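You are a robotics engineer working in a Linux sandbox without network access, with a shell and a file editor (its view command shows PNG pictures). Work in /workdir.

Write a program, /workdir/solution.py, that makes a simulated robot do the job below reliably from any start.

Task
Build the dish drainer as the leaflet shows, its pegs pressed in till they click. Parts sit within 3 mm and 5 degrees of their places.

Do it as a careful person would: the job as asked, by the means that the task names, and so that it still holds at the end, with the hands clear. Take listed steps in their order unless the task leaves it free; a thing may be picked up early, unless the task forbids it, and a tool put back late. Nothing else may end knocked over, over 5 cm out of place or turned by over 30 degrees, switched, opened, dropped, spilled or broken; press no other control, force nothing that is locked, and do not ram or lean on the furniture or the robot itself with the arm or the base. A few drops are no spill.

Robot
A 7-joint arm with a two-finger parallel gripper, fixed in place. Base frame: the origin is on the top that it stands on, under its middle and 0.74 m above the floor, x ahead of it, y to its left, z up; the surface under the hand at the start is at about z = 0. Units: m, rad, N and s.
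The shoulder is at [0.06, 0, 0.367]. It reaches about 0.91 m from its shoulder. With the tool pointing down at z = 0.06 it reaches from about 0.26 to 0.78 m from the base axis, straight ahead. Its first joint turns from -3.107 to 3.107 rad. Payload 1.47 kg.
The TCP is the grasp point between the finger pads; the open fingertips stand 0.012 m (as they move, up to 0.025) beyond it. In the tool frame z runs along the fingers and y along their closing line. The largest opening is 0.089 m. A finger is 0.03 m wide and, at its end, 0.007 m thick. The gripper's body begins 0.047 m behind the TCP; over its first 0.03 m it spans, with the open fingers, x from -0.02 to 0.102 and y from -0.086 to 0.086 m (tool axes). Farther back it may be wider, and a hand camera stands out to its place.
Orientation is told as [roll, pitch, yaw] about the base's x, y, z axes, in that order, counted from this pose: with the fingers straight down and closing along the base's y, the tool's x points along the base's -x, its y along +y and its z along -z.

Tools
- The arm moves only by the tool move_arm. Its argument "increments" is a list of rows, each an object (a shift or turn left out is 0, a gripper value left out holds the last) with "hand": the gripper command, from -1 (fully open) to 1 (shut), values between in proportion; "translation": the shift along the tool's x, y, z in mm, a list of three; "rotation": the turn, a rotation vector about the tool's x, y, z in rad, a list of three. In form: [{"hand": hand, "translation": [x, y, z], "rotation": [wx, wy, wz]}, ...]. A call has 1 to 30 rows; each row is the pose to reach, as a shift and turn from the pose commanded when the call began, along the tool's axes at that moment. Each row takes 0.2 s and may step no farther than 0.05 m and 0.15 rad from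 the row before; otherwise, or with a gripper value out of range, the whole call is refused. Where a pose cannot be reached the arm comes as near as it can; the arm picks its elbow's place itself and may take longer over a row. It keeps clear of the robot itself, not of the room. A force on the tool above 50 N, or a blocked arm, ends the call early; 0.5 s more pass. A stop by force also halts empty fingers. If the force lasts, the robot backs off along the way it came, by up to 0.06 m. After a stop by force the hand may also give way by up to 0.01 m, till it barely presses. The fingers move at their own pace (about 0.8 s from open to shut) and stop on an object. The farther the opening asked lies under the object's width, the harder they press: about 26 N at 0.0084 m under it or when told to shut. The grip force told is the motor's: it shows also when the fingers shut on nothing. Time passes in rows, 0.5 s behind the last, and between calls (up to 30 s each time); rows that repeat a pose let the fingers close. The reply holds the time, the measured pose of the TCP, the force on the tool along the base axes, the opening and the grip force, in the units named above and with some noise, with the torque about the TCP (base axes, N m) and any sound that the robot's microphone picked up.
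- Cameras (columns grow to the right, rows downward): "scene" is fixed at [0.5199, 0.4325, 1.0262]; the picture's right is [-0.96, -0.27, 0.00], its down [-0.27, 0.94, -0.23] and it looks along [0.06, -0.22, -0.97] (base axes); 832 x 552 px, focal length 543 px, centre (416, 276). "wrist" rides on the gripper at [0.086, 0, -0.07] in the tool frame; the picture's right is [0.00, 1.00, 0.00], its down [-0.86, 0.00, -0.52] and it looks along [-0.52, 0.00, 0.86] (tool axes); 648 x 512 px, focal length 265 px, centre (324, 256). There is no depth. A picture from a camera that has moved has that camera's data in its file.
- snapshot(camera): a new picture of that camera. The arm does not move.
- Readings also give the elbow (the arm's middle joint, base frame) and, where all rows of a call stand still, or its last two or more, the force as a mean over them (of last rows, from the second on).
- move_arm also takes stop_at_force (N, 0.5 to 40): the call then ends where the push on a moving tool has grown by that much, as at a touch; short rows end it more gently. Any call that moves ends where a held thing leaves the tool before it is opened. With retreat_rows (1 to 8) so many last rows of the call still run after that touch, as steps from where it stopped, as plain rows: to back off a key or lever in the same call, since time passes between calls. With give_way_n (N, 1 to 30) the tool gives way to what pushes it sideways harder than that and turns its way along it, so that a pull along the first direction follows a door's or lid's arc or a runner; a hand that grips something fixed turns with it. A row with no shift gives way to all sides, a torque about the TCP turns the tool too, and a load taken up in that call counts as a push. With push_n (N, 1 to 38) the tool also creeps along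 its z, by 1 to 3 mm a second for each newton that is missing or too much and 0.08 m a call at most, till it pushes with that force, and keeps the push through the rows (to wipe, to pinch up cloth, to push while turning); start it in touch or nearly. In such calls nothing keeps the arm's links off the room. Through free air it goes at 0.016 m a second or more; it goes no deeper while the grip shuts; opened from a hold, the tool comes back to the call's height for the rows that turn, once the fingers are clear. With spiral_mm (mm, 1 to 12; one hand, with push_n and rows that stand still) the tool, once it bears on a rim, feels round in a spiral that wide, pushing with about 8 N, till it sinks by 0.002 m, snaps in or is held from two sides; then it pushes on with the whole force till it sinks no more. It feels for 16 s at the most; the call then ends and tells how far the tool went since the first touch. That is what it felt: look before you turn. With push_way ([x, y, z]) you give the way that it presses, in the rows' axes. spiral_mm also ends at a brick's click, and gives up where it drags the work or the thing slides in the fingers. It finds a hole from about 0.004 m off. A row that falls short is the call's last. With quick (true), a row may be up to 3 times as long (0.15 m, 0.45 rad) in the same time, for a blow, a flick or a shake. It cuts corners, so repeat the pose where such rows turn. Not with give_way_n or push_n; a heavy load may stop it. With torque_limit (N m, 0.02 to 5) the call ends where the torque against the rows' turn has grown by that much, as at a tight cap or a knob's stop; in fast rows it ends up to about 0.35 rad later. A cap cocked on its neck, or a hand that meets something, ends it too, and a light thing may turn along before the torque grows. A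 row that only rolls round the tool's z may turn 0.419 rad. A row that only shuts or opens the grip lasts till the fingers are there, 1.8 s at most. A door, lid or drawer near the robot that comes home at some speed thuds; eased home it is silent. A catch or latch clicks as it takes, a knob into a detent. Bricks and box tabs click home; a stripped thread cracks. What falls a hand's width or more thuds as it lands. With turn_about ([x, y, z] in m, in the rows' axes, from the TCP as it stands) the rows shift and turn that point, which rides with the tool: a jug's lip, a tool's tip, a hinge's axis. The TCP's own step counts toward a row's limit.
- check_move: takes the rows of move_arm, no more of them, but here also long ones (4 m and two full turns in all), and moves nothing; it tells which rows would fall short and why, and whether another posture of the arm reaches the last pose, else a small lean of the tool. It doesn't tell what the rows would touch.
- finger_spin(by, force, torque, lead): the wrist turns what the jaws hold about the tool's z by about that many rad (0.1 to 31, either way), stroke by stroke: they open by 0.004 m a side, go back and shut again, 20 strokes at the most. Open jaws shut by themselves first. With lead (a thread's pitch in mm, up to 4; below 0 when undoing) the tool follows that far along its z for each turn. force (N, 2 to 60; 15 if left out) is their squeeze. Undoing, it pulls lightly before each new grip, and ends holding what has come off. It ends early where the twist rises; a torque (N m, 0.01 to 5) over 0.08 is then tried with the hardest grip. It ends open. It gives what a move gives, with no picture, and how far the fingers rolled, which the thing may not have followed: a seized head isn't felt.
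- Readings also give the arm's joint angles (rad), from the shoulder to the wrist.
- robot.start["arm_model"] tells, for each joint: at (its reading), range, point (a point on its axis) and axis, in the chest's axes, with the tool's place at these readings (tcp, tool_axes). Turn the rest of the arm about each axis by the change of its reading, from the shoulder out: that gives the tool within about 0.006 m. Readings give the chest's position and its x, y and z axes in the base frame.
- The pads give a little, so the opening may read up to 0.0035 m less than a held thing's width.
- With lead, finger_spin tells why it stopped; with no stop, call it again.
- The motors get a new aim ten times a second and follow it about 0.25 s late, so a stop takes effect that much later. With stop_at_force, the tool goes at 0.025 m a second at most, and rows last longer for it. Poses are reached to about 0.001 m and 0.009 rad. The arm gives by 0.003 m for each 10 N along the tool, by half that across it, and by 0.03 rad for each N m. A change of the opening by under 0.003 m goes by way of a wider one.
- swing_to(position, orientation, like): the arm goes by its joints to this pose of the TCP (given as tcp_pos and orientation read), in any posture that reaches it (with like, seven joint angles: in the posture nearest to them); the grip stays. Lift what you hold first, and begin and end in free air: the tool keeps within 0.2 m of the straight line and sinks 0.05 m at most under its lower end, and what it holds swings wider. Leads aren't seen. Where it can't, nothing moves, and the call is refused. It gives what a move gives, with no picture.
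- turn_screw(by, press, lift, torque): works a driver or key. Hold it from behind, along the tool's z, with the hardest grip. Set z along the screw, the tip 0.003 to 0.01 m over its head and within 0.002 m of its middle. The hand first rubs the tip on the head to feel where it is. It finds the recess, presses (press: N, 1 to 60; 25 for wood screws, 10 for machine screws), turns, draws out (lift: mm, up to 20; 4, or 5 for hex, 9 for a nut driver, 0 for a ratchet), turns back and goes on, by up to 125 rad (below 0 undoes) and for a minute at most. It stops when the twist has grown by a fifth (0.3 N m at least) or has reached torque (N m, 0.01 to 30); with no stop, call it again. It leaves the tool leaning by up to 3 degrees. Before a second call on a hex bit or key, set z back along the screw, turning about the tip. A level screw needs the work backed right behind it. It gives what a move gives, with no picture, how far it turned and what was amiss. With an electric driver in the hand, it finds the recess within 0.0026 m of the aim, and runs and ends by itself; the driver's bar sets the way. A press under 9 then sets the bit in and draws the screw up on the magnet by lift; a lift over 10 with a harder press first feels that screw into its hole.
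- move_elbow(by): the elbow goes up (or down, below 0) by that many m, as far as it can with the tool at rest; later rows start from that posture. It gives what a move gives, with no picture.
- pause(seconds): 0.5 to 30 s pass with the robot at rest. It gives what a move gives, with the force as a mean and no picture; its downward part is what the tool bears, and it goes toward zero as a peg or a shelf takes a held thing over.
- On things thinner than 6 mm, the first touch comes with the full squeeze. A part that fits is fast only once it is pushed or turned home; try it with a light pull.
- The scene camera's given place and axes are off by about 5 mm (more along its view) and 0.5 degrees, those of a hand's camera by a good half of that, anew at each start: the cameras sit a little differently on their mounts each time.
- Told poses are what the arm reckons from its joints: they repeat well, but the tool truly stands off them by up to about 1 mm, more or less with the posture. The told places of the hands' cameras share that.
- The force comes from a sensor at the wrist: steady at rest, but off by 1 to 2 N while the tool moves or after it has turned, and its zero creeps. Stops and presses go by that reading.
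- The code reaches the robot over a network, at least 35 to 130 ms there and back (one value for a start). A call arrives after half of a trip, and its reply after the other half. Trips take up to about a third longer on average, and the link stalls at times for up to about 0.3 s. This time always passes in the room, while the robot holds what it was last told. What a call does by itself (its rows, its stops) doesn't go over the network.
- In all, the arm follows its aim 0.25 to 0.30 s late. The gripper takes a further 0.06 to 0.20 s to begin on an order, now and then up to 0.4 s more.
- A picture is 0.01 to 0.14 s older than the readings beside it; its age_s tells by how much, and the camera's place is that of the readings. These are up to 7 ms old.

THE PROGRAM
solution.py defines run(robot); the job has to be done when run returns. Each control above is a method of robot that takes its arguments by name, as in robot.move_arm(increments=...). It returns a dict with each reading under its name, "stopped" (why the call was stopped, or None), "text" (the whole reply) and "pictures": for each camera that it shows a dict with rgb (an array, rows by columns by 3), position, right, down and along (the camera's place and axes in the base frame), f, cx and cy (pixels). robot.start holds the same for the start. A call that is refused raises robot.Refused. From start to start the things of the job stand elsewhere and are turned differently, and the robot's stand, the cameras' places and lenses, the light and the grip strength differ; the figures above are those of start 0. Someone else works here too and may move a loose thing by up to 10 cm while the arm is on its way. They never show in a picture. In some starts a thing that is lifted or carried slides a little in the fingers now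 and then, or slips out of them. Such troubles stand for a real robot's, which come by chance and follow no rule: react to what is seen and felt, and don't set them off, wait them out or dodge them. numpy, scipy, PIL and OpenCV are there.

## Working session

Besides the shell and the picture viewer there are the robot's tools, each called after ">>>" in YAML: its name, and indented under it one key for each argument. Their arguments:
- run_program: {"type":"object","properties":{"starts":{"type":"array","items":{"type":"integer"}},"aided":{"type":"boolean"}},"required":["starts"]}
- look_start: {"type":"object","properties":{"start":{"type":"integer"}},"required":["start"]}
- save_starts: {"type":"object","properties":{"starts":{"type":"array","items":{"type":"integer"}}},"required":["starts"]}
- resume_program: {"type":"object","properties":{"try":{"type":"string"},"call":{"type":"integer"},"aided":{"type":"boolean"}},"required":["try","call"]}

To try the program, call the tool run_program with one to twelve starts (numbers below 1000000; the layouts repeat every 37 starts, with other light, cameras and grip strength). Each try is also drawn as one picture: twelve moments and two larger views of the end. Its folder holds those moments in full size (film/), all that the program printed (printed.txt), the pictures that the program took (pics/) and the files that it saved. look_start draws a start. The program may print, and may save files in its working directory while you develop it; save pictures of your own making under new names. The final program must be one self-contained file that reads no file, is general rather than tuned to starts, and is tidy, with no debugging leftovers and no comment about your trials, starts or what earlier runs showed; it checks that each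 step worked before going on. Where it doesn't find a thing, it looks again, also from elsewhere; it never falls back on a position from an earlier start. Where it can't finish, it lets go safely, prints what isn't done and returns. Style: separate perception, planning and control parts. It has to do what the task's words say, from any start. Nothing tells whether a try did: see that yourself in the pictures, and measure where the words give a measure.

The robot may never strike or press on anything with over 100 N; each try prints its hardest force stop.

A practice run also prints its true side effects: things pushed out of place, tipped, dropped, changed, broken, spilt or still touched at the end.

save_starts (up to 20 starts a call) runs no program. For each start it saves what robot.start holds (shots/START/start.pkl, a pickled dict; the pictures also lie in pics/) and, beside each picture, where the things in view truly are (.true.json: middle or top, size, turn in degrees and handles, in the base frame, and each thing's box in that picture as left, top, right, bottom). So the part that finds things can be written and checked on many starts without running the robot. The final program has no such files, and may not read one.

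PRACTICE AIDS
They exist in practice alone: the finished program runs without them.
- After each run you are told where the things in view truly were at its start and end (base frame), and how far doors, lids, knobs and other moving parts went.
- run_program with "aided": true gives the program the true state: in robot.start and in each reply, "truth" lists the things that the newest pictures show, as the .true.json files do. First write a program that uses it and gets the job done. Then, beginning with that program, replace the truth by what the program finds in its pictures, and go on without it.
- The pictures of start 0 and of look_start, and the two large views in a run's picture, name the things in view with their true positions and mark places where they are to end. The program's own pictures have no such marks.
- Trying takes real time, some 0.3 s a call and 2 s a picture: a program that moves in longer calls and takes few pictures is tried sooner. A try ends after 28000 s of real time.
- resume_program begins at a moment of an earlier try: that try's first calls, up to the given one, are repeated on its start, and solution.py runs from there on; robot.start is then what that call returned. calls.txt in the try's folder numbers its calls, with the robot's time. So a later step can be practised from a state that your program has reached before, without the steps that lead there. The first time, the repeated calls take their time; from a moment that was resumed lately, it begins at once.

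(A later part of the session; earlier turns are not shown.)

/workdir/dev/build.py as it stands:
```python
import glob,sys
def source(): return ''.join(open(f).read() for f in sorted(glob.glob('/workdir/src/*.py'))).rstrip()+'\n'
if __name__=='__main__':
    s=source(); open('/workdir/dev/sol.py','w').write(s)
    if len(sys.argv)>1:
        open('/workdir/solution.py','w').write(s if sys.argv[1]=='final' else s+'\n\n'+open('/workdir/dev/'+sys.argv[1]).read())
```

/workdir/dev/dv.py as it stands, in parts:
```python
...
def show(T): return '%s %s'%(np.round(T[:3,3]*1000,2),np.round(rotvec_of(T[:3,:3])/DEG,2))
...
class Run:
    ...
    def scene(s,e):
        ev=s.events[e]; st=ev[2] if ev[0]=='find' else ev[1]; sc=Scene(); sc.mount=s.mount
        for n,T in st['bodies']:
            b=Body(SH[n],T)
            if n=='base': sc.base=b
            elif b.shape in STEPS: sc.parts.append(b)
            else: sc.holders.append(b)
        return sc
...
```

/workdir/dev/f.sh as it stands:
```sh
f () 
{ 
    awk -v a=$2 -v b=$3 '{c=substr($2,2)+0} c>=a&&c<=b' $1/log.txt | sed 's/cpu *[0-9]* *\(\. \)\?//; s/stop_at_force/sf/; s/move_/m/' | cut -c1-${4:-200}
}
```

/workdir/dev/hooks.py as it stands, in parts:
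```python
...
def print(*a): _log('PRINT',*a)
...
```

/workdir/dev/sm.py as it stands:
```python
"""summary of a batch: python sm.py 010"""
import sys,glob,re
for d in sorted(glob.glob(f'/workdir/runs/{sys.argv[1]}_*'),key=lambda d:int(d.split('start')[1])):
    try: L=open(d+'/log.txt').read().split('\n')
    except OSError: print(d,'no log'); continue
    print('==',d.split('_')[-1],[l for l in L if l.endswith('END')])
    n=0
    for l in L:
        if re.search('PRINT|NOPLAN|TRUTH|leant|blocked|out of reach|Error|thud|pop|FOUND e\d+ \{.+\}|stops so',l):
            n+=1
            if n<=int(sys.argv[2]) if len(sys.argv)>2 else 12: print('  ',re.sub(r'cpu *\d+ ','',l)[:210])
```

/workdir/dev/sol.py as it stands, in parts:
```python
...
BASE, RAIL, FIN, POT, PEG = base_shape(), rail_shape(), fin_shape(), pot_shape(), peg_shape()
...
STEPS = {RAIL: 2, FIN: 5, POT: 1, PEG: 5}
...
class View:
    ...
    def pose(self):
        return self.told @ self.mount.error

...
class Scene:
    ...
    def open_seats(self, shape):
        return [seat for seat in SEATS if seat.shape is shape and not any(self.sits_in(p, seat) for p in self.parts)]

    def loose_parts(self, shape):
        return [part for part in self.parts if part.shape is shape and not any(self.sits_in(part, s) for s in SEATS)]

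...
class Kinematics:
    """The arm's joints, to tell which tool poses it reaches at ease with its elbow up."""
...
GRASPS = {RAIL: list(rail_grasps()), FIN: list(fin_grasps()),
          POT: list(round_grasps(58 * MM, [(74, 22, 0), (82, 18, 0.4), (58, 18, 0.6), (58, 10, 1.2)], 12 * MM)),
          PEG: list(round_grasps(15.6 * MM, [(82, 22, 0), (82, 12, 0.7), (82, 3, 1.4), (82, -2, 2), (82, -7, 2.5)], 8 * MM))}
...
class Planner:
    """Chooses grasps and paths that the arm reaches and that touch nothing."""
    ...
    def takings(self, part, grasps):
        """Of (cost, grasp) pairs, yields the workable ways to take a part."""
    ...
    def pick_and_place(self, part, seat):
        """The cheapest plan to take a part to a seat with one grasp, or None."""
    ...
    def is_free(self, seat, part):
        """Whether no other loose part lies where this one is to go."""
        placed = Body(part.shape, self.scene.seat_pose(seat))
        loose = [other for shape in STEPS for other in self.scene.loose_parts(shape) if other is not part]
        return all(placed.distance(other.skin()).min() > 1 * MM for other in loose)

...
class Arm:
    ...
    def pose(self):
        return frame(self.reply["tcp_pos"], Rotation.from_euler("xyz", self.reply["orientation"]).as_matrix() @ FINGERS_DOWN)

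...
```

```bash
cd /workdir/dev; sed -i "s/if re.search('PRINT/if re.search(r'PRINT/" sm.py; cat > t.py <<'E'
from dv import *
R=Run('011_start37')
e=[i for i,ev in enumerate(R.events) if ev[0]=='plan'][7]
sc=R.scene(e); pl=Planner(Kinematics(R.start),sc)
pot=sc.loose_parts(POT)[0]; seat=sc.open_seats(POT)[0]
print(show(pot.pose),pl.is_free(seat,pot),[(s.name,len(sc.loose_parts(s))) for s in STEPS],pl.pick_and_place(pot,seat))
print(len(list(itertools.islice(pl.takings(pot,[(0,g) for g in GRASPS[POT]]),150))))
print([(h.shape.name,h.pose[:3,3]) for h in sc.holders])
E
./py t.py; cd ../runs; . ../dev/f.sh; f 011_start47 128 152 170
```

```text
[199.19 104.13 102.26] [177.26 -28.84  -1.56] True [('rail', 0), ('fin', 0), ('pot', 1), ('peg', 5)] None
0
[('peg holder', array([0.3151, 0.2805, 0.0071])), ('peg holder', array([0.2579, 0.2802, 0.0068])), ('peg holder', array([0.1988, 0.2804, 0.0081])), ('peg holder', array([0.4305, 0.2812, 0.0068])), ('peg holder', array([0.372 , 0.2813, 0.007 ])), ('comb', array([0.735 , 0.1442, 0.0157])), ('comb', array([0.7682, 0.1441, 0.0158])), ('comb', array([0.8028, 0.144 , 0.0158])), ('comb', array([0.8364, 0.1444, 0.0156])), ('comb', array([0.8705, 0.1443, 0.015 ]))]
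197.6 c128 m 1  [0.6034, 0.0, 0.1606] F [0.3, -0.1, -0.5] w 0.018 0.1 q3 0.047 lag [-0.7, 0.1, 0.1]
198.7 c129 swing 0  [0.6541, -0.0002, 0.1606] F [-0.3, -0.4, -0.1] w 0.018 0.0 q3 -0.01 lag [0.0, -0.1, 0.1]
198.7 c130 REFIT e37 follow_board base 0.67 d [0.3, 0.2, 0.1] [0.0, 0.0, -0.0] err [-0.6, 1.0, -1.7] tilt 0.0/0
198.7 c130 REFIT e38 check_seated fin 0.83 d [-0.1, -0.3, -0.3] [0.3, -0.3, 0.0] err [-0.7, 0.8, -1.1] tilt 0.4/0
198.7 c130 PLAN e39 fin [870.0, 47.0, 46.0] hold [0.0, 0.0, 79.0] depth 15 cant -23 open 24 pick (270, [0.0, -23.0]) place (270, [0.0, 0.0]) 
201.8 c131 m 1  [0.6539, -0.0002, 0.1607] F [-0.3, -0.3, -0.2] w 0.024 0.0 q3 -0.01 lag [-0.2, -0.1, 0.2]
203.6 c132 swing 0  [0.8505, 0.0467, 0.1612] F [0.2, -0.4, 0.1] w 0.024 0.0 q3 -0.002 lag [0.0, 0.4, 0.7]
204.5 c133 m 1  [0.8524, 0.046, 0.1287] F [0.7, -0.1, 1.4] w 0.024 0.0 q3 0.0 lag [1.9, -0.3, 5.1]
204.5 c134 REFIT e40 check_before_taking fin 0.70 d [-3.7, -0.2, -0.8] [0.5, -0.2, 0.2] err [-3.5, 1.4, -2.6] tilt 0.7/0
205.8 c135 m 2  [0.8513, 0.0458, 0.1115] F [0.2, -0.1, -0.1] w 0.024 0.2 q3 0.01 lag [0.0, 0.3, -0.2]
207.4 c136 m 5 {'sf': 8} [0.8594, 0.0461, 0.0932] F [0.3, 0.6, 0.0] w 0.024 0.1 q3 0.012 lag [-0.1, 0.6, 0.5]
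208.7 c137 m 1  [0.8588, 0.046, 0.0936] F [-0.9, 1.7, 0.4] w 0.0109 13.9 q3 0.014 lag [-0.7, 0.5, 0.9]
209.7 c138 m 2 {'sf': 12} [0.8571, 0.0457, 0.0939] F [2.9, 1.7, -9.1] w 0.01 12.6 q3 0.016 lag [-2.4, 0.2, -7.8]
211.2 c139 m 4 {'sf': 15} [0.8521, 0.0441, 0.0961] F [7.1, 0.8, -14.3] w 0.0088 25.7 q3 0.016 lag [-7.4, -1.4, -24.6]
214.4 c140 m 12  [0.6375, 0.0004, 0.1446] F [-0.1, 0.0, -0.4] w 0.006 20.7 q3 0.017 lag [0.0, -0.1, 0.3]
214.4 c141 REFIT e41 check_in_hand fin 0.71 d [-0.1, -0.2, -0.7] [1.7, 0.1, 0.8] err [0.4, -0.0, -0.3] tilt 1.8/1
214.4 c141 REFIT e42 follow_board base 0.07 d [-0.1, -0.7, -0.3] [0.0, 0.0, 0.1] err [42.4, 5.3, -2.1] tilt 0.0/0
214.4 c141 REFIT e43 follow_board base 0.22 d [15.4, -5.1, 0.3] [0.0, 0.0, -0.4] err [57.8, 0.9, -1.4] tilt 0.0/0
215.8 c142 m 1  [0.6381, 0.002, 0.1354] F [-0.2, -0.1, -0.2] w 0.006 20.7 q3 -0.002 lag [0.6, -0.1, 0.4]
217.4 c143 m 5 {'sf': 8} [0.6371, 0.0021, 0.1139] F [-0.5, 0.3, -0.4] w 0.006 20.9 q3 0.0 lag [-0.4, 0.0, 0.3]
217.4 c143 INSERT True fin [-0.3, 0.2, -1.1] 
218.7 c144 m 1  [0.6371, 0.0022, 0.1139] F [-0.6, 0.1, 0.0] w 0.018 0.1 q3 0.0 lag [-0.4, 0.1, 0.3]
219.9 c145 m 3  [0.6373, 0.0038, 0.1473] F [-0.2, -0.1, -0.1] w 0.018 0.0 q3 0.003 lag [-0.2, 0.7, 0.7]
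220.9 c146 m 1  [0.6373, 0.0032, 0.162] F [-0.4, 0.0, -0.4] w 0.018 0.0 q3 0.005 lag [-0.2, 0.1, 0.4]
222.1 c147 swing 0  [0.6872, 0.0027, 0.1616] F [-0.6, 0.1, -0.4] w 0.018 0.1 q3 0.01 lag [-0.3, 0.2, -0.0]
222.1 c148 TRUTH elsewhere slotted rail [0.527, -0.046, 0.037] 180.0 0
222.1 c148 TRUTH elsewhere slotted rail [0.527, 0.034, 0.037] 0.0 0
222.1 c148 TRUTH elsewhere plate fin [0.561, -0.006, 0.066] 180.0 0
222.1 c148 TRUTH elsewhere plate fin [0.527, -0.006, 0.066] 180.0 0
222.1 c148 TRUTH elsewhere plate fin [0.493, -0.006, 0.066] 180.0 0
222.1 c148 TRUTH elsewhere plate fin [0.459, -0.005, 0.066] 180.0 0
222.1 c148 TRUTH elsewhere cutlery pot [0.164, 0.003, 0.056] 179.0 0
222.1 c148 TRUTH elsewhere cup peg [0.381, 0.177, 0.054] -180.0 11
222.1 c148 TRUTH elsewhere cup peg [0.323, 0.177, 0.054] -180.0 11
222.1 c148 TRUTH elsewhere cup peg [0.265, 0.178, 0.054] -179.0 11
222.1 c148 TRUTH elsewhere cup peg [0.207, 0.178, 0.054] -180.0 11
222.1 c148 TRUTH elsewhere cup peg [0.15, 0.178, 0.054] -180.0 10
222.1 c148 REFIT e44 follow_board base 0.15 d [-3.7, -5.0, -0.0] [0.0, 0.0, -0.4] err [38.7, 1.0, -1.8] tilt 0.0/0
222.1 c148 REFIT e45 follow_board base 0.37 d [-32.5, -4.8, -0.8] [0.0, 0.0, -0.3] err [9.9, 1.2, -2.5] tilt 0.0/0
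222.1 c148 REFIT e46 check_seated fin 0.03 d [-0.5, -0.1, 2.5] [-0.0, 2.8, -0.1] err [-32.7, -4.3, 4.9] tilt 2.8/0
222.1 c148 PRINT Looking again: the fin doesn't look seated.
223.6 c149 m 1  [0.6872, 0.0027, 0.1621] F [-0.3, 0.3, 0.2] w 0.0281 0.1 q3 0.01 lag [-0.3, 0.2, 0.5]
226.3 c150 m 10 {'sf': 20} [0.6878, 0.0036, 0.2071] F [0.0, -0.3, -0.2] w 0.0281 0.0 q3 0.016 lag [0.4, -0.3, 0.5]
227.8 c151 m 1  [0.6872, 0.0039, 0.2122] F [0.0, -0.2, -0.1] w 0.0887 0.0 q3 0.016 lag [-0.2, 0.0, 0.7]
230.5 c152 swing 0  [0.7171, 0.0469, 0.2112] F [0.4, -0.3, 0.2] w 0.0887 0.0 q3 -0.023 lag [0.2, 0.7, -0.3]
```

```bash
cd /workdir; wc -l src/*; cat src/00_head.py src/10_kit.py src/15_hand.py
```

```text
  104 src/00_head.py
  239 src/10_kit.py
   27 src/15_hand.py
  205 src/20_vision.py
  174 src/25_search.py
  171 src/28_scene.py
  341 src/40_plan.py
  132 src/60_control.py
  312 src/80_job.py
 1705 total
"""Builds the dish drainer: rails on their studs, fins in the slots, pot in its ring, pegs clicked home.

The file has five parts: geometry, the kit (shapes and seats of the parts), perception (fits
those shapes to pictures of the wrist camera), planning (grasps and paths) and control.
"""
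import contextlib
import functools
import itertools
import math

import cv2
import numpy as np
from scipy.spatial.transform import Rotation

# ======================================================================================
# Geometry: poses are 4 x 4 matrices, lengths are in m
# ======================================================================================

MM = 0.001
DEG = math.pi / 180
X, Y, Z = np.eye(3)
FINGERS_DOWN = np.diag([-1.0, 1.0, -1.0])


def unit(v):
    return v / np.maximum(np.linalg.norm(v, axis=-1, keepdims=True), 1e-12)


def turn(rotvec):
    return Rotation.from_rotvec(rotvec).as_matrix()


def rotvec_of(rotation):
    return Rotation.from_matrix(rotation).as_rotvec()


def turn_between(a, b):
    """The smallest rotation that takes direction a to direction b."""
    axis = np.cross(a, b)
    return turn(unit(axis) * math.atan2(np.linalg.norm(axis), np.dot(a, b)))


def angle_between(a, b):
    return math.atan2(np.linalg.norm(np.cross(a, b)), np.dot(a, b))


def frame(position=(0, 0, 0), rotation=np.eye(3)):
    pose = np.eye(4)
    pose[:3, :3], pose[:3, 3] = rotation, position
    return pose


def inverse(pose):
    return frame(-pose[:3, :3].T @ pose[:3, 3], pose[:3, :3].T)


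def apply(pose, points):
    return np.asarray(points) @ pose[:3, :3].T + pose[:3, 3]


def shifted(pose, offset):
    return frame(pose[:3, 3] + offset, pose[:3, :3])


def turned(pose, rotation, pivot):
    return frame(pivot + rotation @ (pose[:3, 3] - pivot), rotation @ pose[:3, :3])


def box(x, y, z):
    """A box as its lower and upper corner, from three ranges in mm."""
    return np.sort(np.array([x, y, z], float), axis=1).T * MM


def box_distance(boxes, points):
    """Signed distance of each point from the nearest box."""
    out = np.maximum(boxes[:, None, 0] - points, points - boxes[:, None, 1])
    return (np.linalg.norm(np.maximum(out, 0), axis=2) + np.minimum(out.max(axis=2), 0)).min(axis=0)


def box_corners(boxes):
    return np.array([corner for low, high in boxes for corner in itertools.product(*zip(low, high))])


def box_skin(boxes, spacing):
    """Points on the surfaces of boxes."""
    skins = []
    for low, high in boxes:
        counts = np.ceil((high - low) / spacing).astype(int)
        index = np.indices(counts + 1).reshape(3, -1).T
        index = index[((index == 0) | (index == counts)).any(axis=1)]
        skins.append(low + index / counts * (high - low))
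    return np.concatenate(skins)


def boxes_block(boxes, eye, points, shrink):
    """Tells for each point whether a box, made smaller by shrink, stands between it and the eye."""
    span = points - eye
    span = np.where(np.abs(span) < 1e-9, 1e-9, span)
    low = (boxes[:, None, 0] + shrink - eye) / span
    high = (boxes[:, None, 1] - shrink - eye) / span
    enter, leave = np.minimum(low, high).max(axis=2), np.maximum(low, high).min(axis=2)
    return ((enter < leave) & (enter < 1) & (leave > 0)).any(axis=0)


# ======================================================================================
# The kit: shapes (given in mm, z up as assembled) and where each part belongs on the base
# ======================================================================================

EDGE_SPACING = 4.0


def edge_rows(points, along, face_a, face_b, radius=0.0):
    """Edge samples: place, direction, the normals of the two faces, radius of a round side."""
    columns = [np.broadcast_to(c, points.shape) for c in (points * MM, along, face_a, face_b)]
    return np.column_stack(columns + [np.full(len(points), radius * MM)])


def line_edge(start, end, face_a, face_b, radius=0.0):
    start, end = np.array(start, float), np.array(end, float)
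    count = round(np.linalg.norm(end - start) / EDGE_SPACING)
    share = (np.arange(count)[:, None] + 0.5) / max(count, 1)
    return edge_rows(start + share * (end - start), unit(end - start), face_a, face_b, radius)


def circle_edge(x, y, z, radius, face=Z, wall=False):
    """A circle on a face; with wall it also shows from the side, as the rim of a cylinder."""
    count = max(12, round(2 * math.pi * radius / EDGE_SPACING))
    angles = np.arange(count) * 2 * math.pi / count
    out = np.column_stack([np.cos(angles), np.sin(angles), np.zeros(count)])
    return edge_rows(np.array([x, y, z]) + radius * out, np.cross(Z, out), face, out if wall else face)


def round_sides(x, y, low, high, radius):
    """The two outlines of an upright cylinder, which move round it with the eye."""
    return np.vstack([line_edge((x, y, low), (x, y, high), 0 * Z, 0 * Z, r) for r in (radius, -radius)])


def prism_edges(outline, u, v, low, high):
    """Edges of an anticlockwise outline in the plane (u, v), drawn out along u x v."""
    w = np.cross(u, v)
    corners = np.array(outline, float) @ np.array([u, v])
    ahead = np.roll(corners, -1, axis=0)
    walls = np.cross(unit(ahead - corners), w)
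    rows = []
    for i, (start, end) in enumerate(zip(corners, ahead)):
        rows += [line_edge(start + h * w, end + h * w, side * w, walls[i]) for h, side in ((low, -1), (high, 1))]
        if np.cross(walls[i - 1], walls[i]) @ w > 0.5:
            rows.append(line_edge(start + low * w, start + high * w, walls[i - 1], walls[i]))
    return np.vstack(rows)


def arc(x, y, radius, first, last):
    steps = max(2, round(radius * abs(last - first) * DEG / EDGE_SPACING))
    return [(x + radius * math.cos(a), y + radius * math.sin(a)) for a in np.linspace(first, last, steps + 1) * DEG]


def round_boxes(x, y, low, high, radius):
    """Three crossed boxes that fill a cylinder."""
    return [box((x - a * radius, x + a * radius), (y - b * radius, y + b * radius), (low, high))
            for a, b in ((0.96, 0.3), (0.71, 0.71), (0.3, 0.96))]


class Shape:
    """What a thing looks like (edges, coloured spots) and what room it takes (boxes).

    The first spot is the one that searches go by; rests are the ways in which it can lie;
    small boxes can be bumped into but hide nothing.
    """

    def __init__(self, name, boxes, edges=(), spots=(), symmetry=1, rests=(), small=()):
        self.name, self.symmetry = name, symmetry
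        self.boxes = np.array(boxes)
        self.skin = box_skin([*boxes, *small], 5 * MM)
        self.bounds = np.array([[self.skin.min(axis=0), self.skin.max(axis=0)]])
        self.middle = self.bounds[0].mean(axis=0)
        self.edges = np.vstack(edges) if len(edges) else None
        self.spots = np.array([spot[1:] for spot in spots], float).reshape(-1, 3) * MM
        self.colours = np.array([spot[0] for spot in spots], int)
        self.rests = [turn(rotvec) for rotvec in rests]


TEAL, WOOD, WHITE = range(3)
ROUND = 0
UPRIGHT = 0 * Z

BOARD_THICKNESS = 8 * MM
BASE_THICKNESS = 15
SOCKETS = [(x, 74) for x in (116, 58, 0, -58, -116)]
SOCKET_HEIGHT = 16
RING = (-110, -40)
RING_HEIGHT = 10
RAIL_ROWS = (-71, 9)
RAIL_MIDDLE = 40
STUD_OFFSET = 92
STUD_HEIGHT = 12
SLOTS = (-68, -34, 0, 34, 68)
SLOT_FLOOR = 12


def base_shape():
    outline = [point for quarter, (x, y) in enumerate(((1, 1), (-1, 1), (-1, -1), (1, -1)))
               for point in arc(148.6 * x, 98.7 * y, 3, 90 * quarter, 90 * quarter + 90)]
    edges = [prism_edges(outline, X, Y, -BASE_THICKNESS, -1.2), circle_edge(*RING, RING_HEIGHT, 33.9),
             circle_edge(*RING, RING_HEIGHT - 2, 29.6)]
    boxes = [box((-152, 152), (-102, 102), (-BASE_THICKNESS, -0.6))]
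    for x, y in SOCKETS:
        edges += [circle_edge(x, y, SOCKET_HEIGHT, 11.9), circle_edge(x, y, SOCKET_HEIGHT - 1.3, 7.3)]
        boxes += round_boxes(x, y, -2, SOCKET_HEIGHT - 1.3, 12)
    small = [box((x - 3, x + 3), (y - 3, y + 3), (0, RING_HEIGHT)) for x, y in arc(*RING, 32, 0, 360)[::2]]
    small += [box((x - 4, x + 4), (y - 4, y + 4), (0, STUD_HEIGHT)) for y in RAIL_ROWS
              for x in (RAIL_MIDDLE - STUD_OFFSET, RAIL_MIDDLE + STUD_OFFSET)]
    spots = [(WHITE, x, y, 0) for x in (0, -70, 70, -140, 140) for y in (0, -45, 45, -93, 95)]
    return Shape("base", boxes, edges, spots, rests=[UPRIGHT], small=small)


def rail_shape():
    outline = [(-104, 0), (104, 0), (104, 12), (82.8, 12), (82.8, 28)]
    for x in SLOTS[::-1]:
        outline += [(x + 5, 28), (x + 3.2, 26.2), (x + 3.2, 12), (x - 3.2, 12), (x - 3.2, 26.2), (x - 5, 28)]
    outline += [(-82.8, 28), (-82.8, 12), (-104, 12)]
    edges = [prism_edges(outline, X, Z, -11, 11)]
    edges += [circle_edge(x, 0, z, 4.4, face) for x in (-STUD_OFFSET, STUD_OFFSET) for z, face in ((12, Z), (0, -Z))]
    walls = [-82.8] + [x + side for x in SLOTS for side in (-3.4, 3.4)] + [82.8]
    boxes = [box((-104, 104), (-11, 11), (0, 12))] + [box(walls[i:i + 2], (-11, 11), (10, 28)) for i in range(0, 12, 2)]
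    spots = [(WOOD, x, 0, 7) for x in (0, -51, 51, -100, 100)] + [(WOOD, x, 0, 21) for x in (-77, -51, -17, 17, 51, 77)]
    return Shape("rail", boxes, edges, spots, 2, [UPRIGHT, X * 90 * DEG, X * 180 * DEG])


def fin_shape():
    outline = [(-62, 0), (-28.3, 0), (-28.3, -5), (-25.3, -8), (25.3, -8), (28.3, -5), (28.3, 0), (62, 0)]
    outline += arc(46, 53.5, 16, 0, 90) + arc(-32, 39.5, 30, 90, 180)
    boxes = [box((-3, 3), span, heights) for span, heights in
             (((-62, 62), (0, 44)), ((-54, 60), (0, 60)), ((-37, 49), (0, 69.5)), ((-28, 28), (-8, 2)))]
    spots = [(TEAL, 0, y, z) for y in (0, -23, 25, -46, 51) for z in (42, 22, 60)]
    return Shape("fin", boxes, [prism_edges(outline, Y, Z, -2.9, 2.9)], spots, 1, [UPRIGHT, Y * 90 * DEG, -Y * 90 * DEG])


def pot_shape():
    edges = [circle_edge(0, 0, 95, 29, wall=True), circle_edge(0, 0, 95, 26), circle_edge(0, 0, 0, 29, -Z, wall=True),
             round_sides(0, 0, 0, 95, 29.1)]
    spots = [(TEAL, x, y, z) for x, y in ((0, 0), (22, 0), (0, 22), (-22, 0), (0, -22)) for z in (48, 15, 82)]
    return Shape("pot", round_boxes(0, 0, 0, 95, 29), edges, spots, ROUND, [UPRIGHT, X * 90 * DEG])


def peg_shape():
    edges = [round_sides(0, 0, 2, 75, 6.9), round_sides(0, 0, 75, 88, 7.8), circle_edge(0, 0, 92, 3.9, wall=True),
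             circle_edge(0, 0, 88, 7.8, wall=True), circle_edge(0, 0, 75, 7.8, -Z, wall=True), circle_edge(0, 0, 1, 6.5, -Z, wall=True)]
    spots = [(TEAL, 0, 0, z) for z in (84, 81, 87)] + [(WOOD, 0, 0, z) for z in (25, 40, 55)]
    boxes = round_boxes(0, 0, 0, 75, 7) + round_boxes(0, 0, 75, 90, 7.8)
    return Shape("peg", boxes, edges, spots, ROUND, [UPRIGHT, X * 90 * DEG])


BASE, RAIL, FIN, POT, PEG = base_shape(), rail_shape(), fin_shape(), pot_shape(), peg_shape()


COMB = Shape("comb", [box((-13, 13), (side * 33, side * 51), (-9, 15)) for side in (-1, 1)])
PEG_HOLDER = Shape("peg holder", round_boxes(0, 0, 0, 14, 12))
HOLDERS = {FIN: COMB, PEG: PEG_HOLDER}
STEPS = {RAIL: 2, FIN: 5, POT: 1, PEG: 5}


class Seat:
    """A part's place in the base's frame; entry is how far above it the part first meets its guide."""

    def __init__(self, shape, place, entry, rotation=np.eye(3)):
        self.shape, self.pose, self.entry = shape, frame(np.array(place) * MM, rotation), entry * MM


SEATS = ([Seat(RAIL, (RAIL_MIDDLE, y, 0), STUD_HEIGHT) for y in RAIL_ROWS]
         + [Seat(FIN, (RAIL_MIDDLE + x, sum(RAIL_ROWS) / 2, SLOT_FLOOR), 16) for x in SLOTS]
         + [Seat(POT, (*RING, 0), RING_HEIGHT)]
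         + [Seat(PEG, (x, y, 0.5), SOCKET_HEIGHT) for x, y in SOCKETS])


def on_board(shape, x, y, rotation):
    """A place on the bare board beside the base, for a part that is turned in a given way."""
    middle, lowest = rotation @ shape.middle / MM, (shape.skin @ rotation[2]).min() / MM
    return Seat(shape, (x - middle[0], y - middle[1], -BASE_THICKNESS - lowest), 0, rotation)


def on_end(x, y, rotation):
    """A fin standing on one of its ends in the slot of a single rail."""
    foot = rotation @ (0, -62 * rotation[2, 1], 30)
    return Seat(FIN, np.array([x, y, SLOT_FLOOR]) - foot, 16, rotation)


# Where a part can be left to be gripped anew if no single grip takes it to its seat, best first.
# A rail is left leaning past its balance, so that it settles on the next of its sides.
STOPOVERS = {
    RAIL: [on_board(RAIL, x, 135, turn(X * tilt * DEG)) for tilt in (35, 130, 90) for x in (60, 140)],
    FIN: [on_end(RAIL_MIDDLE + SLOTS[-1], y, turn(Z * spin * DEG) @ turn(X * roll * DEG))
          for y in RAIL_ROWS[::-1] for spin in (0, 180) for roll in (90, -90)]
    + [on_board(FIN, x, 138, turn(Z * spin * DEG) @ turn(Y * roll * DEG))
       for x in (230, 190) for spin in (90, -90) for roll in (90, -90)],
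    POT: [on_board(POT, 190, 138, rotation) for rotation in (np.eye(3), turn(-Y * 90 * DEG))],
    PEG: [on_board(PEG, 190, 138, turn(-Y * 90 * DEG))]}


class Body:
    """A shape at a pose in the robot's base frame."""

    def __init__(self, shape, pose):
        self.shape, self.pose = shape, pose

    @property
    def middle(self):
        return apply(self.pose, self.shape.middle)

    def skin(self):
        return apply(self.pose, self.shape.skin)

    def distance(self, points):
        return box_distance(self.shape.boxes, apply(inverse(self.pose), points))

    def hides(self, eye, points, shrink):
        back = inverse(self.pose)
        eye, points = apply(back, eye), apply(back, points)
        hidden = boxes_block(self.shape.bounds, eye, points, min(shrink, 0))
        if hidden.any():
            hidden[hidden] = boxes_block(self.shape.boxes, eye, points[hidden], shrink)
        return hidden

    def overlaps(self, other):
        return (other.distance(self.skin()) < 0.5 * MM).mean() > 0.25


def nearest_twin(shape, pose, like):
    """Of the poses in which a shape looks just as in this one, the one turned most like another."""
    own = pose[:3, :3].T @ like[:3, :3]
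    spin = math.atan2(own[1, 0] - own[0, 1], own[0, 0] + own[1, 1])
    if shape.symmetry != ROUND:
        sector = 2 * math.pi / shape.symmetry
        spin = round(spin / sector) * sector
    return pose @ frame(rotation=turn(Z * spin))


def misfit(body, pose):
    """How far a body is off a pose: the shift of its middle in that pose's axes, and the angle."""
    off = inverse(nearest_twin(body.shape, pose, body.pose)) @ body.pose
    shift = pose[:3, :3].T @ (body.middle - apply(pose, body.shape.middle))
    return shift, np.linalg.norm(rotvec_of(off[:3, :3]))


FULL_OPENING = 0.0888


def fingertip_reach(opening):
    """How far the fingertips stand beyond the TCP; they swing forward as they close."""
    return math.sqrt(0.055 ** 2 - (opening / 2 - 0.009) ** 2) - 0.030


def finger_boxes(opening):
    """Pads, fingers and links in the tool frame."""
    half, tip = opening / 2 / MM, fingertip_reach(opening) / MM
    boxes = []
    for side in (-1, 1):
        boxes += [box((-16, 16), (side * half, side * (half + 7.5)), (tip - 11, tip)),
                  box((-16, 16), (side * half, side * (half + 12.5)), (tip - 45, tip - 10)),
                  box((-14, 14), (side * (half + 2), side * (half + 22)), (tip - 58, tip - 40)),
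                  box((-9, 9), (side * (half + 2), side * (half + 36)), (-47, tip - 54)),
                  box((-9, 9), (side * half, side * (54 + 0.72 * half)), (-60, -37))]
    return boxes


HOUSING = [box((-23, 23), (-55, 55), (-65, -47)), box((-38, 38), (-55, 55), (-160, -62)),
           box((-56, -30), (-19, 19), (-126, -87)), box((76, 112), (-16, 16), (-104, -64)),
           box((30, 105), (-14, 14), (-150, -90))]
WRIST = [box((-48, 48), (-48, 48), (-300, -160))]
```

```bash
cd /workdir; cat src/20_vision.py src/25_search.py
```

```text
# ======================================================================================
# Perception
# ======================================================================================

DIRECTIONS = 8


class View:
    """One picture of the wrist camera, with the maps that the searches and fits read."""

    def __init__(self, picture, tool, opening, mount):
        axes = np.column_stack([picture[key] for key in ("right", "down", "along")])
        self.told = frame(picture["position"], Rotation.from_matrix(axes).as_matrix())
        self.tool, self.mount = tool, mount
        self.f = float(picture["f"])
        self.centre = np.array([picture["cx"], picture["cy"]], float) - 0.5
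        self.rgb = cv2.GaussianBlur(np.asarray(picture["rgb"], np.float32), (0, 0), 0.7)
        self.size = np.array(self.rgb.shape[1::-1])
        self.tensor = self._edge_tensor()
        self.free = self._beside_hand(opening)
        self.colours = self._colour_maps()

    @property
    def pose(self):
        return self.told @ self.mount.error

    def project(self, points):
        """Pixels of points in the base frame, and the same points in the camera's frame."""
        local = apply(inverse(self.pose), points)
        return self.pixels(local), local

    def pixels(self, local):
        return local[..., :2] * (self.f / np.maximum(local[..., 2:], 0.005)) + self.centre

    def cells(self, pixels):
        """Flat indices of pixels into the maps; those outside land on the border, which isn't free."""
        u = np.clip(pixels[..., 0] + 0.5, 0, self.size[0] - 1).astype(np.int32)
        v = np.clip(pixels[..., 1] + 0.5, 0, self.size[1] - 1).astype(np.int32)
        return v * self.size[0] + u

    def _edge_tensor(self):
        dx = cv2.Scharr(self.rgb, cv2.CV_32F, 1, 0) / 32
        dy = cv2.Scharr(self.rgb, cv2.CV_32F, 0, 1) / 32
        level = cv2.GaussianBlur(self.rgb.mean(axis=2), (0, 0), 4) + 25
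        return np.dstack([(dx * dx - dy * dy).mean(axis=2), 2 * (dx * dy).mean(axis=2), level])

    def _colour_maps(self):
        """How teal, wooden and white each pixel looks, from 0 to 1, with the colour cast taken out."""
        rgb = self.rgb.reshape(-1, 3)
        some = rgb[self.free][::7]
        top = some.max(axis=1)
        greys = np.vstack([some[(np.ptp(some, axis=1) < 0.2 * top) & (top > 50) & (top < 245)], np.ones((50, 3))])
        red, green, blue = (rgb / np.median(greys / greys[:, 1:2], axis=0)).T
        teal = ramp((green - red) / (green + red + 20), 0.045, 0.13)
        wood = ramp((red - blue) / (red + blue + 20), 0.10, 0.19) * ramp(red - green, 0, 5)
        white = ramp(green / np.percentile(green, 97), 0.55, 0.75) * (1 - np.maximum(teal, wood))
        return np.array([teal, wood, white])

    def nearness(self):
        """For each of several directions, how near each pixel is to an edge that runs that way."""
        maps = []
        for angle in np.arange(DIRECTIONS) * 2 * math.pi / DIRECTIONS:
            across = -self.tensor[..., 0] * math.cos(angle) - self.tensor[..., 1] * math.sin(angle)
            aligned = ramp(across / (np.hypot(self.tensor[..., 0], self.tensor[..., 1]) + 1e-6), 0.6, 0.9)
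            strength = edge_weight(np.sqrt(np.maximum(across, 0)) / self.tensor[..., 2]) * aligned
            maps.append(cv2.GaussianBlur(cv2.dilate(strength, np.ones((3, 3), np.uint8)), (0, 0), 1.5).ravel())
        return np.array(maps, np.float32)

    def _beside_hand(self, opening):
        free = np.zeros(self.rgb.shape[:2], np.uint8)
        free[3:-3, 3:-3] = 1
        for part in finger_boxes(opening) + [box((-25, 25), (-57, 57), (-65, -44.5))]:
            pixels, _ = self.project(apply(self.tool, box_corners([part])))
            cv2.fillConvexPoly(free, cv2.convexHull(np.clip(pixels, -4000, 4000).astype(np.int32)), 0)
        return cv2.erode(free, np.ones((5, 5), np.uint8)).ravel().astype(bool)

    def edges_across(self, pixels, normals, reach, keep=3):
        """The strongest edges within reach along each normal: offsets in pixels, and weights."""
        steps = np.arange(-reach - 1, reach + 1.1, 0.5)
        where = (pixels[:, None] + steps[:, None] * normals[:, None]).astype(np.float32)
        tensor = cv2.remap(self.tensor, where[..., 0], where[..., 1], cv2.INTER_CUBIC, borderMode=cv2.BORDER_REPLICATE)
        nx, ny = normals[:, :1], normals[:, 1:]
        slope = np.sqrt(np.maximum(tensor[..., 0] * (nx * nx - ny * ny) + tensor[..., 1] * 2 * nx * ny, 0))
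        before, here, after = slope[:, :-2], slope[:, 1:-1], slope[:, 2:]
        peak = (here > before) & (here >= after) & self.free[self.cells(where[:, 1:-1])]
        weight = np.where(peak, edge_weight(here / tensor[:, 1:-1, 2]), 0)
        offset = steps[1:-1] + 0.25 * (after - before) / np.maximum(2 * here - before - after, 1e-6)
        best = np.argsort(-weight, axis=1)[:, :keep]
        weight = np.take_along_axis(weight, best, 1)
        return np.where(weight > 0, np.take_along_axis(offset, best, 1), 0), weight


def ramp(values, low, high):
    return np.clip((values - low) / (high - low), 0, 1)


def edge_weight(contrast):
    """From 0 for grain and texture to 1 for a clear edge."""
    return contrast ** 3 / (contrast ** 3 + 0.03 ** 3)


class Mount:
    """How the wrist camera truly sits, relative to its told place."""

    def __init__(self):
        self.error = np.eye(4)


def outline_samples(shape, eyes, rows=slice(None)):
    """Edge points of a shape as seen from eyes (in its own frame), and whether they face them."""
    edges = shape.edges[rows]
    points, along, face_a, face_b, radius = edges[:, 0:3], edges[:, 3:6], edges[:, 6:9], edges[:, 9:12], edges[:, 12:]
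    sight = eyes[..., None, :] - points
    facing = ((sight * face_a).sum(axis=-1) >= 0) | ((sight * face_b).sum(axis=-1) >= 0)
    if radius.any():
        points = points + radius * unit(np.cross(along, sight))
    return np.broadcast_to(points, sight.shape), along, facing


class Trace:
    """The edges of a body that show in a view, paired with the picture's edges near them."""

    def __init__(self, body, view, others, reach):
        self.body, self.view = body, view
        eye = view.pose[:3, 3]
        points, along, facing = outline_samples(body.shape, apply(inverse(body.pose), eye))
        world = apply(body.pose, points)
        pixels, local = view.project(world)
        step = view.project(apply(body.pose, points + along * MM))[0] - pixels
        length = np.linalg.norm(step, axis=1)
        shows = facing & view.free[view.cells(pixels)] & (local[:, 2] > 0.02) & (length * local[:, 2] > 0.25 * MM * view.f)
        index = np.flatnonzero(shows)
        for blocker, shrink in [(body, 0.8 * MM)] + [(other, -0.5 * MM) for other in others]:
            index = index[~blocker.hides(eye, world[index], shrink)]
        self.index, self.points, self.pixels = index, points[index], pixels[index]
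        self.normals = unit(step[index]) @ np.array([[0.0, 1.0], [-1.0, 0.0]])
        self.share = np.minimum(length[index] * EDGE_SPACING / 5, 1)
        self.offsets, self.weights = np.zeros((2, 0, 1))
        if len(index):
            self.offsets, self.weights = view.edges_across(self.pixels, self.normals, reach)

    def support(self, blur=0.9):
        """How much of the outline lies on edges of the picture, and how much of it shows."""
        on_edge = (self.weights * np.exp(-0.5 * (self.offsets / blur) ** 2)).max(axis=1)
        return on_edge @ self.share, self.share.sum()

    def equations(self, blur):
        """Misses in pixels, their weights and their slopes by a shift and turn of body and camera."""
        view, camera = self.view, self.view.pose
        world = apply(self.body.pose, self.points)
        pixels, local = view.project(world)
        misses = ((pixels - self.pixels) * self.normals).sum(axis=1)[:, None] - self.offsets
        belief = self.weights * np.exp(-0.5 * (misses / blur) ** 2)
        belief /= belief.sum(axis=1, keepdims=True) + 0.25
        weight = belief.sum(axis=1)
        miss = (belief * misses).sum(axis=1) / np.maximum(weight, 1e-12)
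        depth = local[:, 2:]
        slope = np.hstack([self.normals, -(self.normals * local[:, :2] / depth).sum(axis=1, keepdims=True)]) * view.f / depth
        push = slope @ camera[:3, :3].T
        by_body = np.hstack([push, np.cross(world - self.body.middle, push)])
        return miss, weight * self.share, by_body, -np.hstack([slope, np.cross(local, slope)])


def freedom(shift, swing, axes=np.eye(3)):
    """How far a body may be from its guess: spreads in mm along and in degrees about the axes."""
    basis = np.zeros((6, 6))
    basis[:3, :3] = axes * np.multiply(shift, MM)
    basis[3:, 3:] = axes * np.multiply(swing, DEG)
    return basis


def fit(body, views, others, leeway, reach=6, mount=None):
    """Moves the body (and the camera's mount, if given) till its edges lie on those of the views."""
    basis = np.zeros((12, 12))
    basis[:6, :6] = leeway
    if mount:
        basis[6:, 6:] = freedom(3, 0.35)
    guess, pivot, state = body.pose, body.middle, np.zeros(12)
    seat = mount.error if mount else None
    blurs = [0.8, 0.8]
    while blurs[0] < reach / 2.5:
        blurs.insert(0, blurs[0] * 1.7)
    for blur in blurs:
        traces = [Trace(body, view, others, math.ceil(2.5 * blur)) for view in views]
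        for _ in range(4):
            normal, right = np.eye(12), -state
            for trace in traces:
                miss, weight, by_body, by_camera = trace.equations(blur)
                slopes = np.hstack([by_body, by_camera]) @ basis
                weighted = slopes.T * (weight / (1 + blur ** 2))
                normal, right = normal + weighted @ slopes, right - weighted @ miss
            state = state + np.linalg.solve(normal, right)
            change = basis @ state
            body.pose = shifted(turned(guess, turn(change[3:6]), pivot), change[:3])
            if mount:
                mount.error = seat @ frame(change[6:9], turn(change[9:]))


def edge_support(body, views, others):
    """The share of the body's visible outline that lies on edges of the pictures."""
    found, shown = np.sum([Trace(body, view, others, 3).support() for view in views], axis=0)
    return found / (shown + 5)


def colour_support(body, views, others):
    """The share of the body's visible spots that have the colour they should."""
    spots, found, shown = apply(body.pose, body.shape.spots), 0, 0
    for view in views:
        cells = view.cells(view.project(spots)[0])
        shows = view.free[cells]
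        for other in others:
            shows = shows & ~other.hides(view.pose[:3, 3], spots, 0)
        found, shown = found + view.colours[body.shape.colours, cells] @ shows, shown + shows.sum()
    return (found + 0.7) / (shown + 1)


def likeness(body, views, others):
    return edge_support(body, views, others) * colour_support(body, views, others)


class Guesses:
    """Many poses of one shape, scored together against pictures."""

    def __init__(self, shape, places, rotations):
        self.shape, self.places, self.rotations = shape, places, rotations

    def take(self, index):
        return Guesses(self.shape, self.places[index], self.rotations[index])

    def best(self, scores, count):
        return self.take(np.argsort(-scores)[:count])

    def body(self, i):
        return Body(self.shape, frame(self.places[i] - self.rotations[i] @ self.shape.spots[0], self.rotations[i]))

    def _seen_from(self, view, points):
        """Batches of the guesses that lie in a view: indices, rotations and origins in its frame."""
        pixels, places = view.project(self.places)
        inside = (np.abs(pixels - view.centre) < view.size * 0.56).all(axis=1) & (places[:, 2] < 0.55)
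        batch = 200000 // points
        inside = np.flatnonzero(inside)
        for index in (inside[i:i + batch] for i in range(0, len(inside), batch)):
            rotations = view.pose[:3, :3].T @ self.rotations[index]
            yield index, rotations.transpose(0, 2, 1), places[index] - rotations @ self.shape.spots[0]

    def colour_scores(self, views):
        found, shown = np.zeros((2, len(self.places)))
        for view in views:
            for index, back, origins in self._seen_from(view, len(self.shape.spots)):
                cells = view.cells(view.pixels(self.shape.spots @ back + origins[:, None]))
                found[index] += (view.colours[self.shape.colours, cells] * view.free[cells]).sum(axis=1)
                shown[index] += view.free[cells].sum(axis=1)
        return found / (shown + 0.1 * len(self.shape.spots))

    def edge_scores(self, views, samples):
        rows = np.linspace(0, len(self.shape.edges) - 1, min(samples, len(self.shape.edges))).astype(int)
        found, shown = np.zeros((2, len(self.places)))
        for view in views:
            for index, back, origins in self._seen_from(view, len(rows)):
                points, along, facing = outline_samples(self.shape, -(back @ origins[..., None])[..., 0], rows)
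                local, along = points @ back + origins[:, None], along @ back
                run = along[..., :2] * local[..., 2:] - local[..., :2] * along[..., 2:]
                way = np.rint(np.arctan2(run[..., 1], run[..., 0]) * DIRECTIONS / math.pi).astype(int) % DIRECTIONS
                cells = view.cells(view.pixels(local))
                shows = facing & view.free[cells]
                found[index] += (view.nearness[way, cells] * shows).sum(axis=1)
                shown[index] += shows.sum(axis=1)
        return found / (shown + 0.25 * len(rows))

    def scores(self, views, samples):
        return self.colour_scores(views) * self.edge_scores(views, samples)

    def leaders(self, scores, count, spacing=12 * MM):
        """The best guesses that differ clearly from each other."""
        chosen, left = [], np.argsort(-scores)
        spots = self.places[:, None] + (self.shape.spots - self.shape.spots[0]) @ self.rotations.transpose(0, 2, 1)
        while len(left) and len(chosen) < count:
            chosen.append(left[0])
            apart = np.linalg.norm(spots[left, :, None] - spots[left[0]], axis=3).min(axis=2).max(axis=1)
            left = left[apart > spacing]
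        return self.take(np.array(chosen, int))

    def varied(self, tries, scale, random):
        """Each guess, followed by small random changes of it."""
        many = self.take(np.repeat(np.arange(len(self.places)), tries))
        changes = random.normal(size=(len(many.places), 6)) * scale
        changes[::tries] = 0
        return Guesses(self.shape, many.places + changes[:, :3] * 2.5 * MM, turn(changes[:, 3:] * 4 * DEG) @ many.rotations)

    def polished(self, views, random, rounds=(1.0, 0.7, 0.4), tries=60):
        """Each guess moved to the best of many small random changes, several times over."""
        now = self
        for scale in rounds if len(self.places) else ():
            many = now.varied(tries, scale, random)
            now = many.take(many.scores(views, 60).reshape(-1, tries).argmax(axis=1) + np.arange(len(now.places)) * tries)
        return now


def coloured_places(points, colour, views, known):
    """The points that have a colour in the pictures and that no known body accounts for."""
    for body in known:
        near = np.flatnonzero(np.linalg.norm(points - body.middle, axis=1) < 0.2)
        points = np.delete(points, near[body.distance(points[near]) < 1.5 * MM], axis=0)
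    right, wrong = np.zeros((2, len(points)))
    for view in views:
        cells = view.cells(view.project(points)[0])
        right += view.colours[colour, cells] * view.free[cells]
        wrong += (1 - view.colours[colour, cells]) * view.free[cells]
    keep = np.flatnonzero((right > 0.7) & (right > 0.4 * wrong))
    points, right, wrong = points[keep], *np.zeros((2, len(keep)))
    for view in views:
        cells = view.cells(view.project(points)[0])
        shows = view.free[cells]
        for body in known:
            index = np.flatnonzero(shows)
            shows[index] = ~body.hides(view.pose[:3, 3], points[index], 0)
        right += view.colours[colour, cells] * shows
        wrong += (1 - view.colours[colour, cells]) * shows
    return points[(right > 0.7) & (right > 2.5 * wrong)]


def near_edges(points, views):
    """The points that show near clear edges, as those inside a thing do and those of a bare top don't."""
    near, shown = np.zeros((2, len(points)))
    for view in views:
        contrast = np.sqrt(np.hypot(view.tensor[..., 0], view.tensor[..., 1])) / view.tensor[..., 2]
        busy = cv2.dilate(ramp(contrast, 0.05, 0.09), np.ones((17, 17), np.uint8)).ravel()
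        cells = view.cells(view.project(points)[0])
        near, shown = near + busy[cells] * view.free[cells], shown + view.free[cells]
    return points[near > 0.75 * shown]


def work_area(spacing):
    """A level grid over all that lies within the arm's reach."""
    grid = np.mgrid[0.1:0.97:spacing, -0.6:0.6:spacing, 0:1].reshape(3, -1).T
    return grid[np.linalg.norm(grid, axis=1) < 0.97]


def resting_guesses(shape, rest, level, views, known):
    """Poses of a shape that lies on a level in one of its steady ways."""
    height = level - ((shape.skin - shape.spots[0]) @ rest[2]).min()
    places = work_area(10 * MM if shape is BASE else 4 * MM) + height * Z
    places = coloured_places(places, shape.colours[0], views, known)
    if shape.colours[0] == WOOD:
        places = near_edges(places, views)
    span = 360 if shape.symmetry == 1 or rest[2, 2] ** 2 < 0.5 else 180 if shape.symmetry == 2 else 1
    rotations = turn(np.outer(np.arange(0, span, 5) * DEG, Z)) @ rest
    return Guesses(shape, np.repeat(places, len(rotations), axis=0), np.tile(rotations, (len(places), 1, 1)))


def strewn_guesses(shape, level, views, known, random):
    """Poses of a shape that may lean on anything: random ones, bred over several rounds."""
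    places = np.concatenate([coloured_places(work_area(6 * MM) + (level + height) * Z, shape.colours[0], views, known)
                             for height in np.arange(3, 125, 7) * MM])
    if shape.colours[0] == WOOD:
        places = near_edges(places, views)
    count = min(120000, 1000 * len(places))
    if not count:
        return Guesses(shape, places, np.zeros((0, 3, 3)))
    rests = np.array(shape.rests)[random.integers(len(shape.rests), size=count)]
    tilts = random.normal(size=(count, 3)) * random.choice([10, 25, 70], size=(count, 1)) * DEG
    rotations = turn(np.outer(random.uniform(0, 2 * math.pi, count), Z)) @ turn(tilts) @ rests
    guesses = Guesses(shape, places[random.integers(len(places), size=count)], rotations)
    guesses = guesses.best(guesses.colour_scores(views), 12000)
    for scale, keep in ((2.5, 1500), (1.8, 600), (1.2, 200)):
        guesses = guesses.best(guesses.scores(views, 40), keep).varied(12000 // keep, scale, random)
    return guesses


def shortlist(guesses, views, count):
    """Narrows many guesses down to a few, with ever more thorough scores."""
    colour = guesses.colour_scores(views)
    guesses = guesses.best(colour, min(40000, (colour > 0.55).sum()))
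    guesses = guesses.best(guesses.scores(views, 24), 5000)
    scores = guesses.scores(views, 100)
    return guesses.leaders(scores, count)
```

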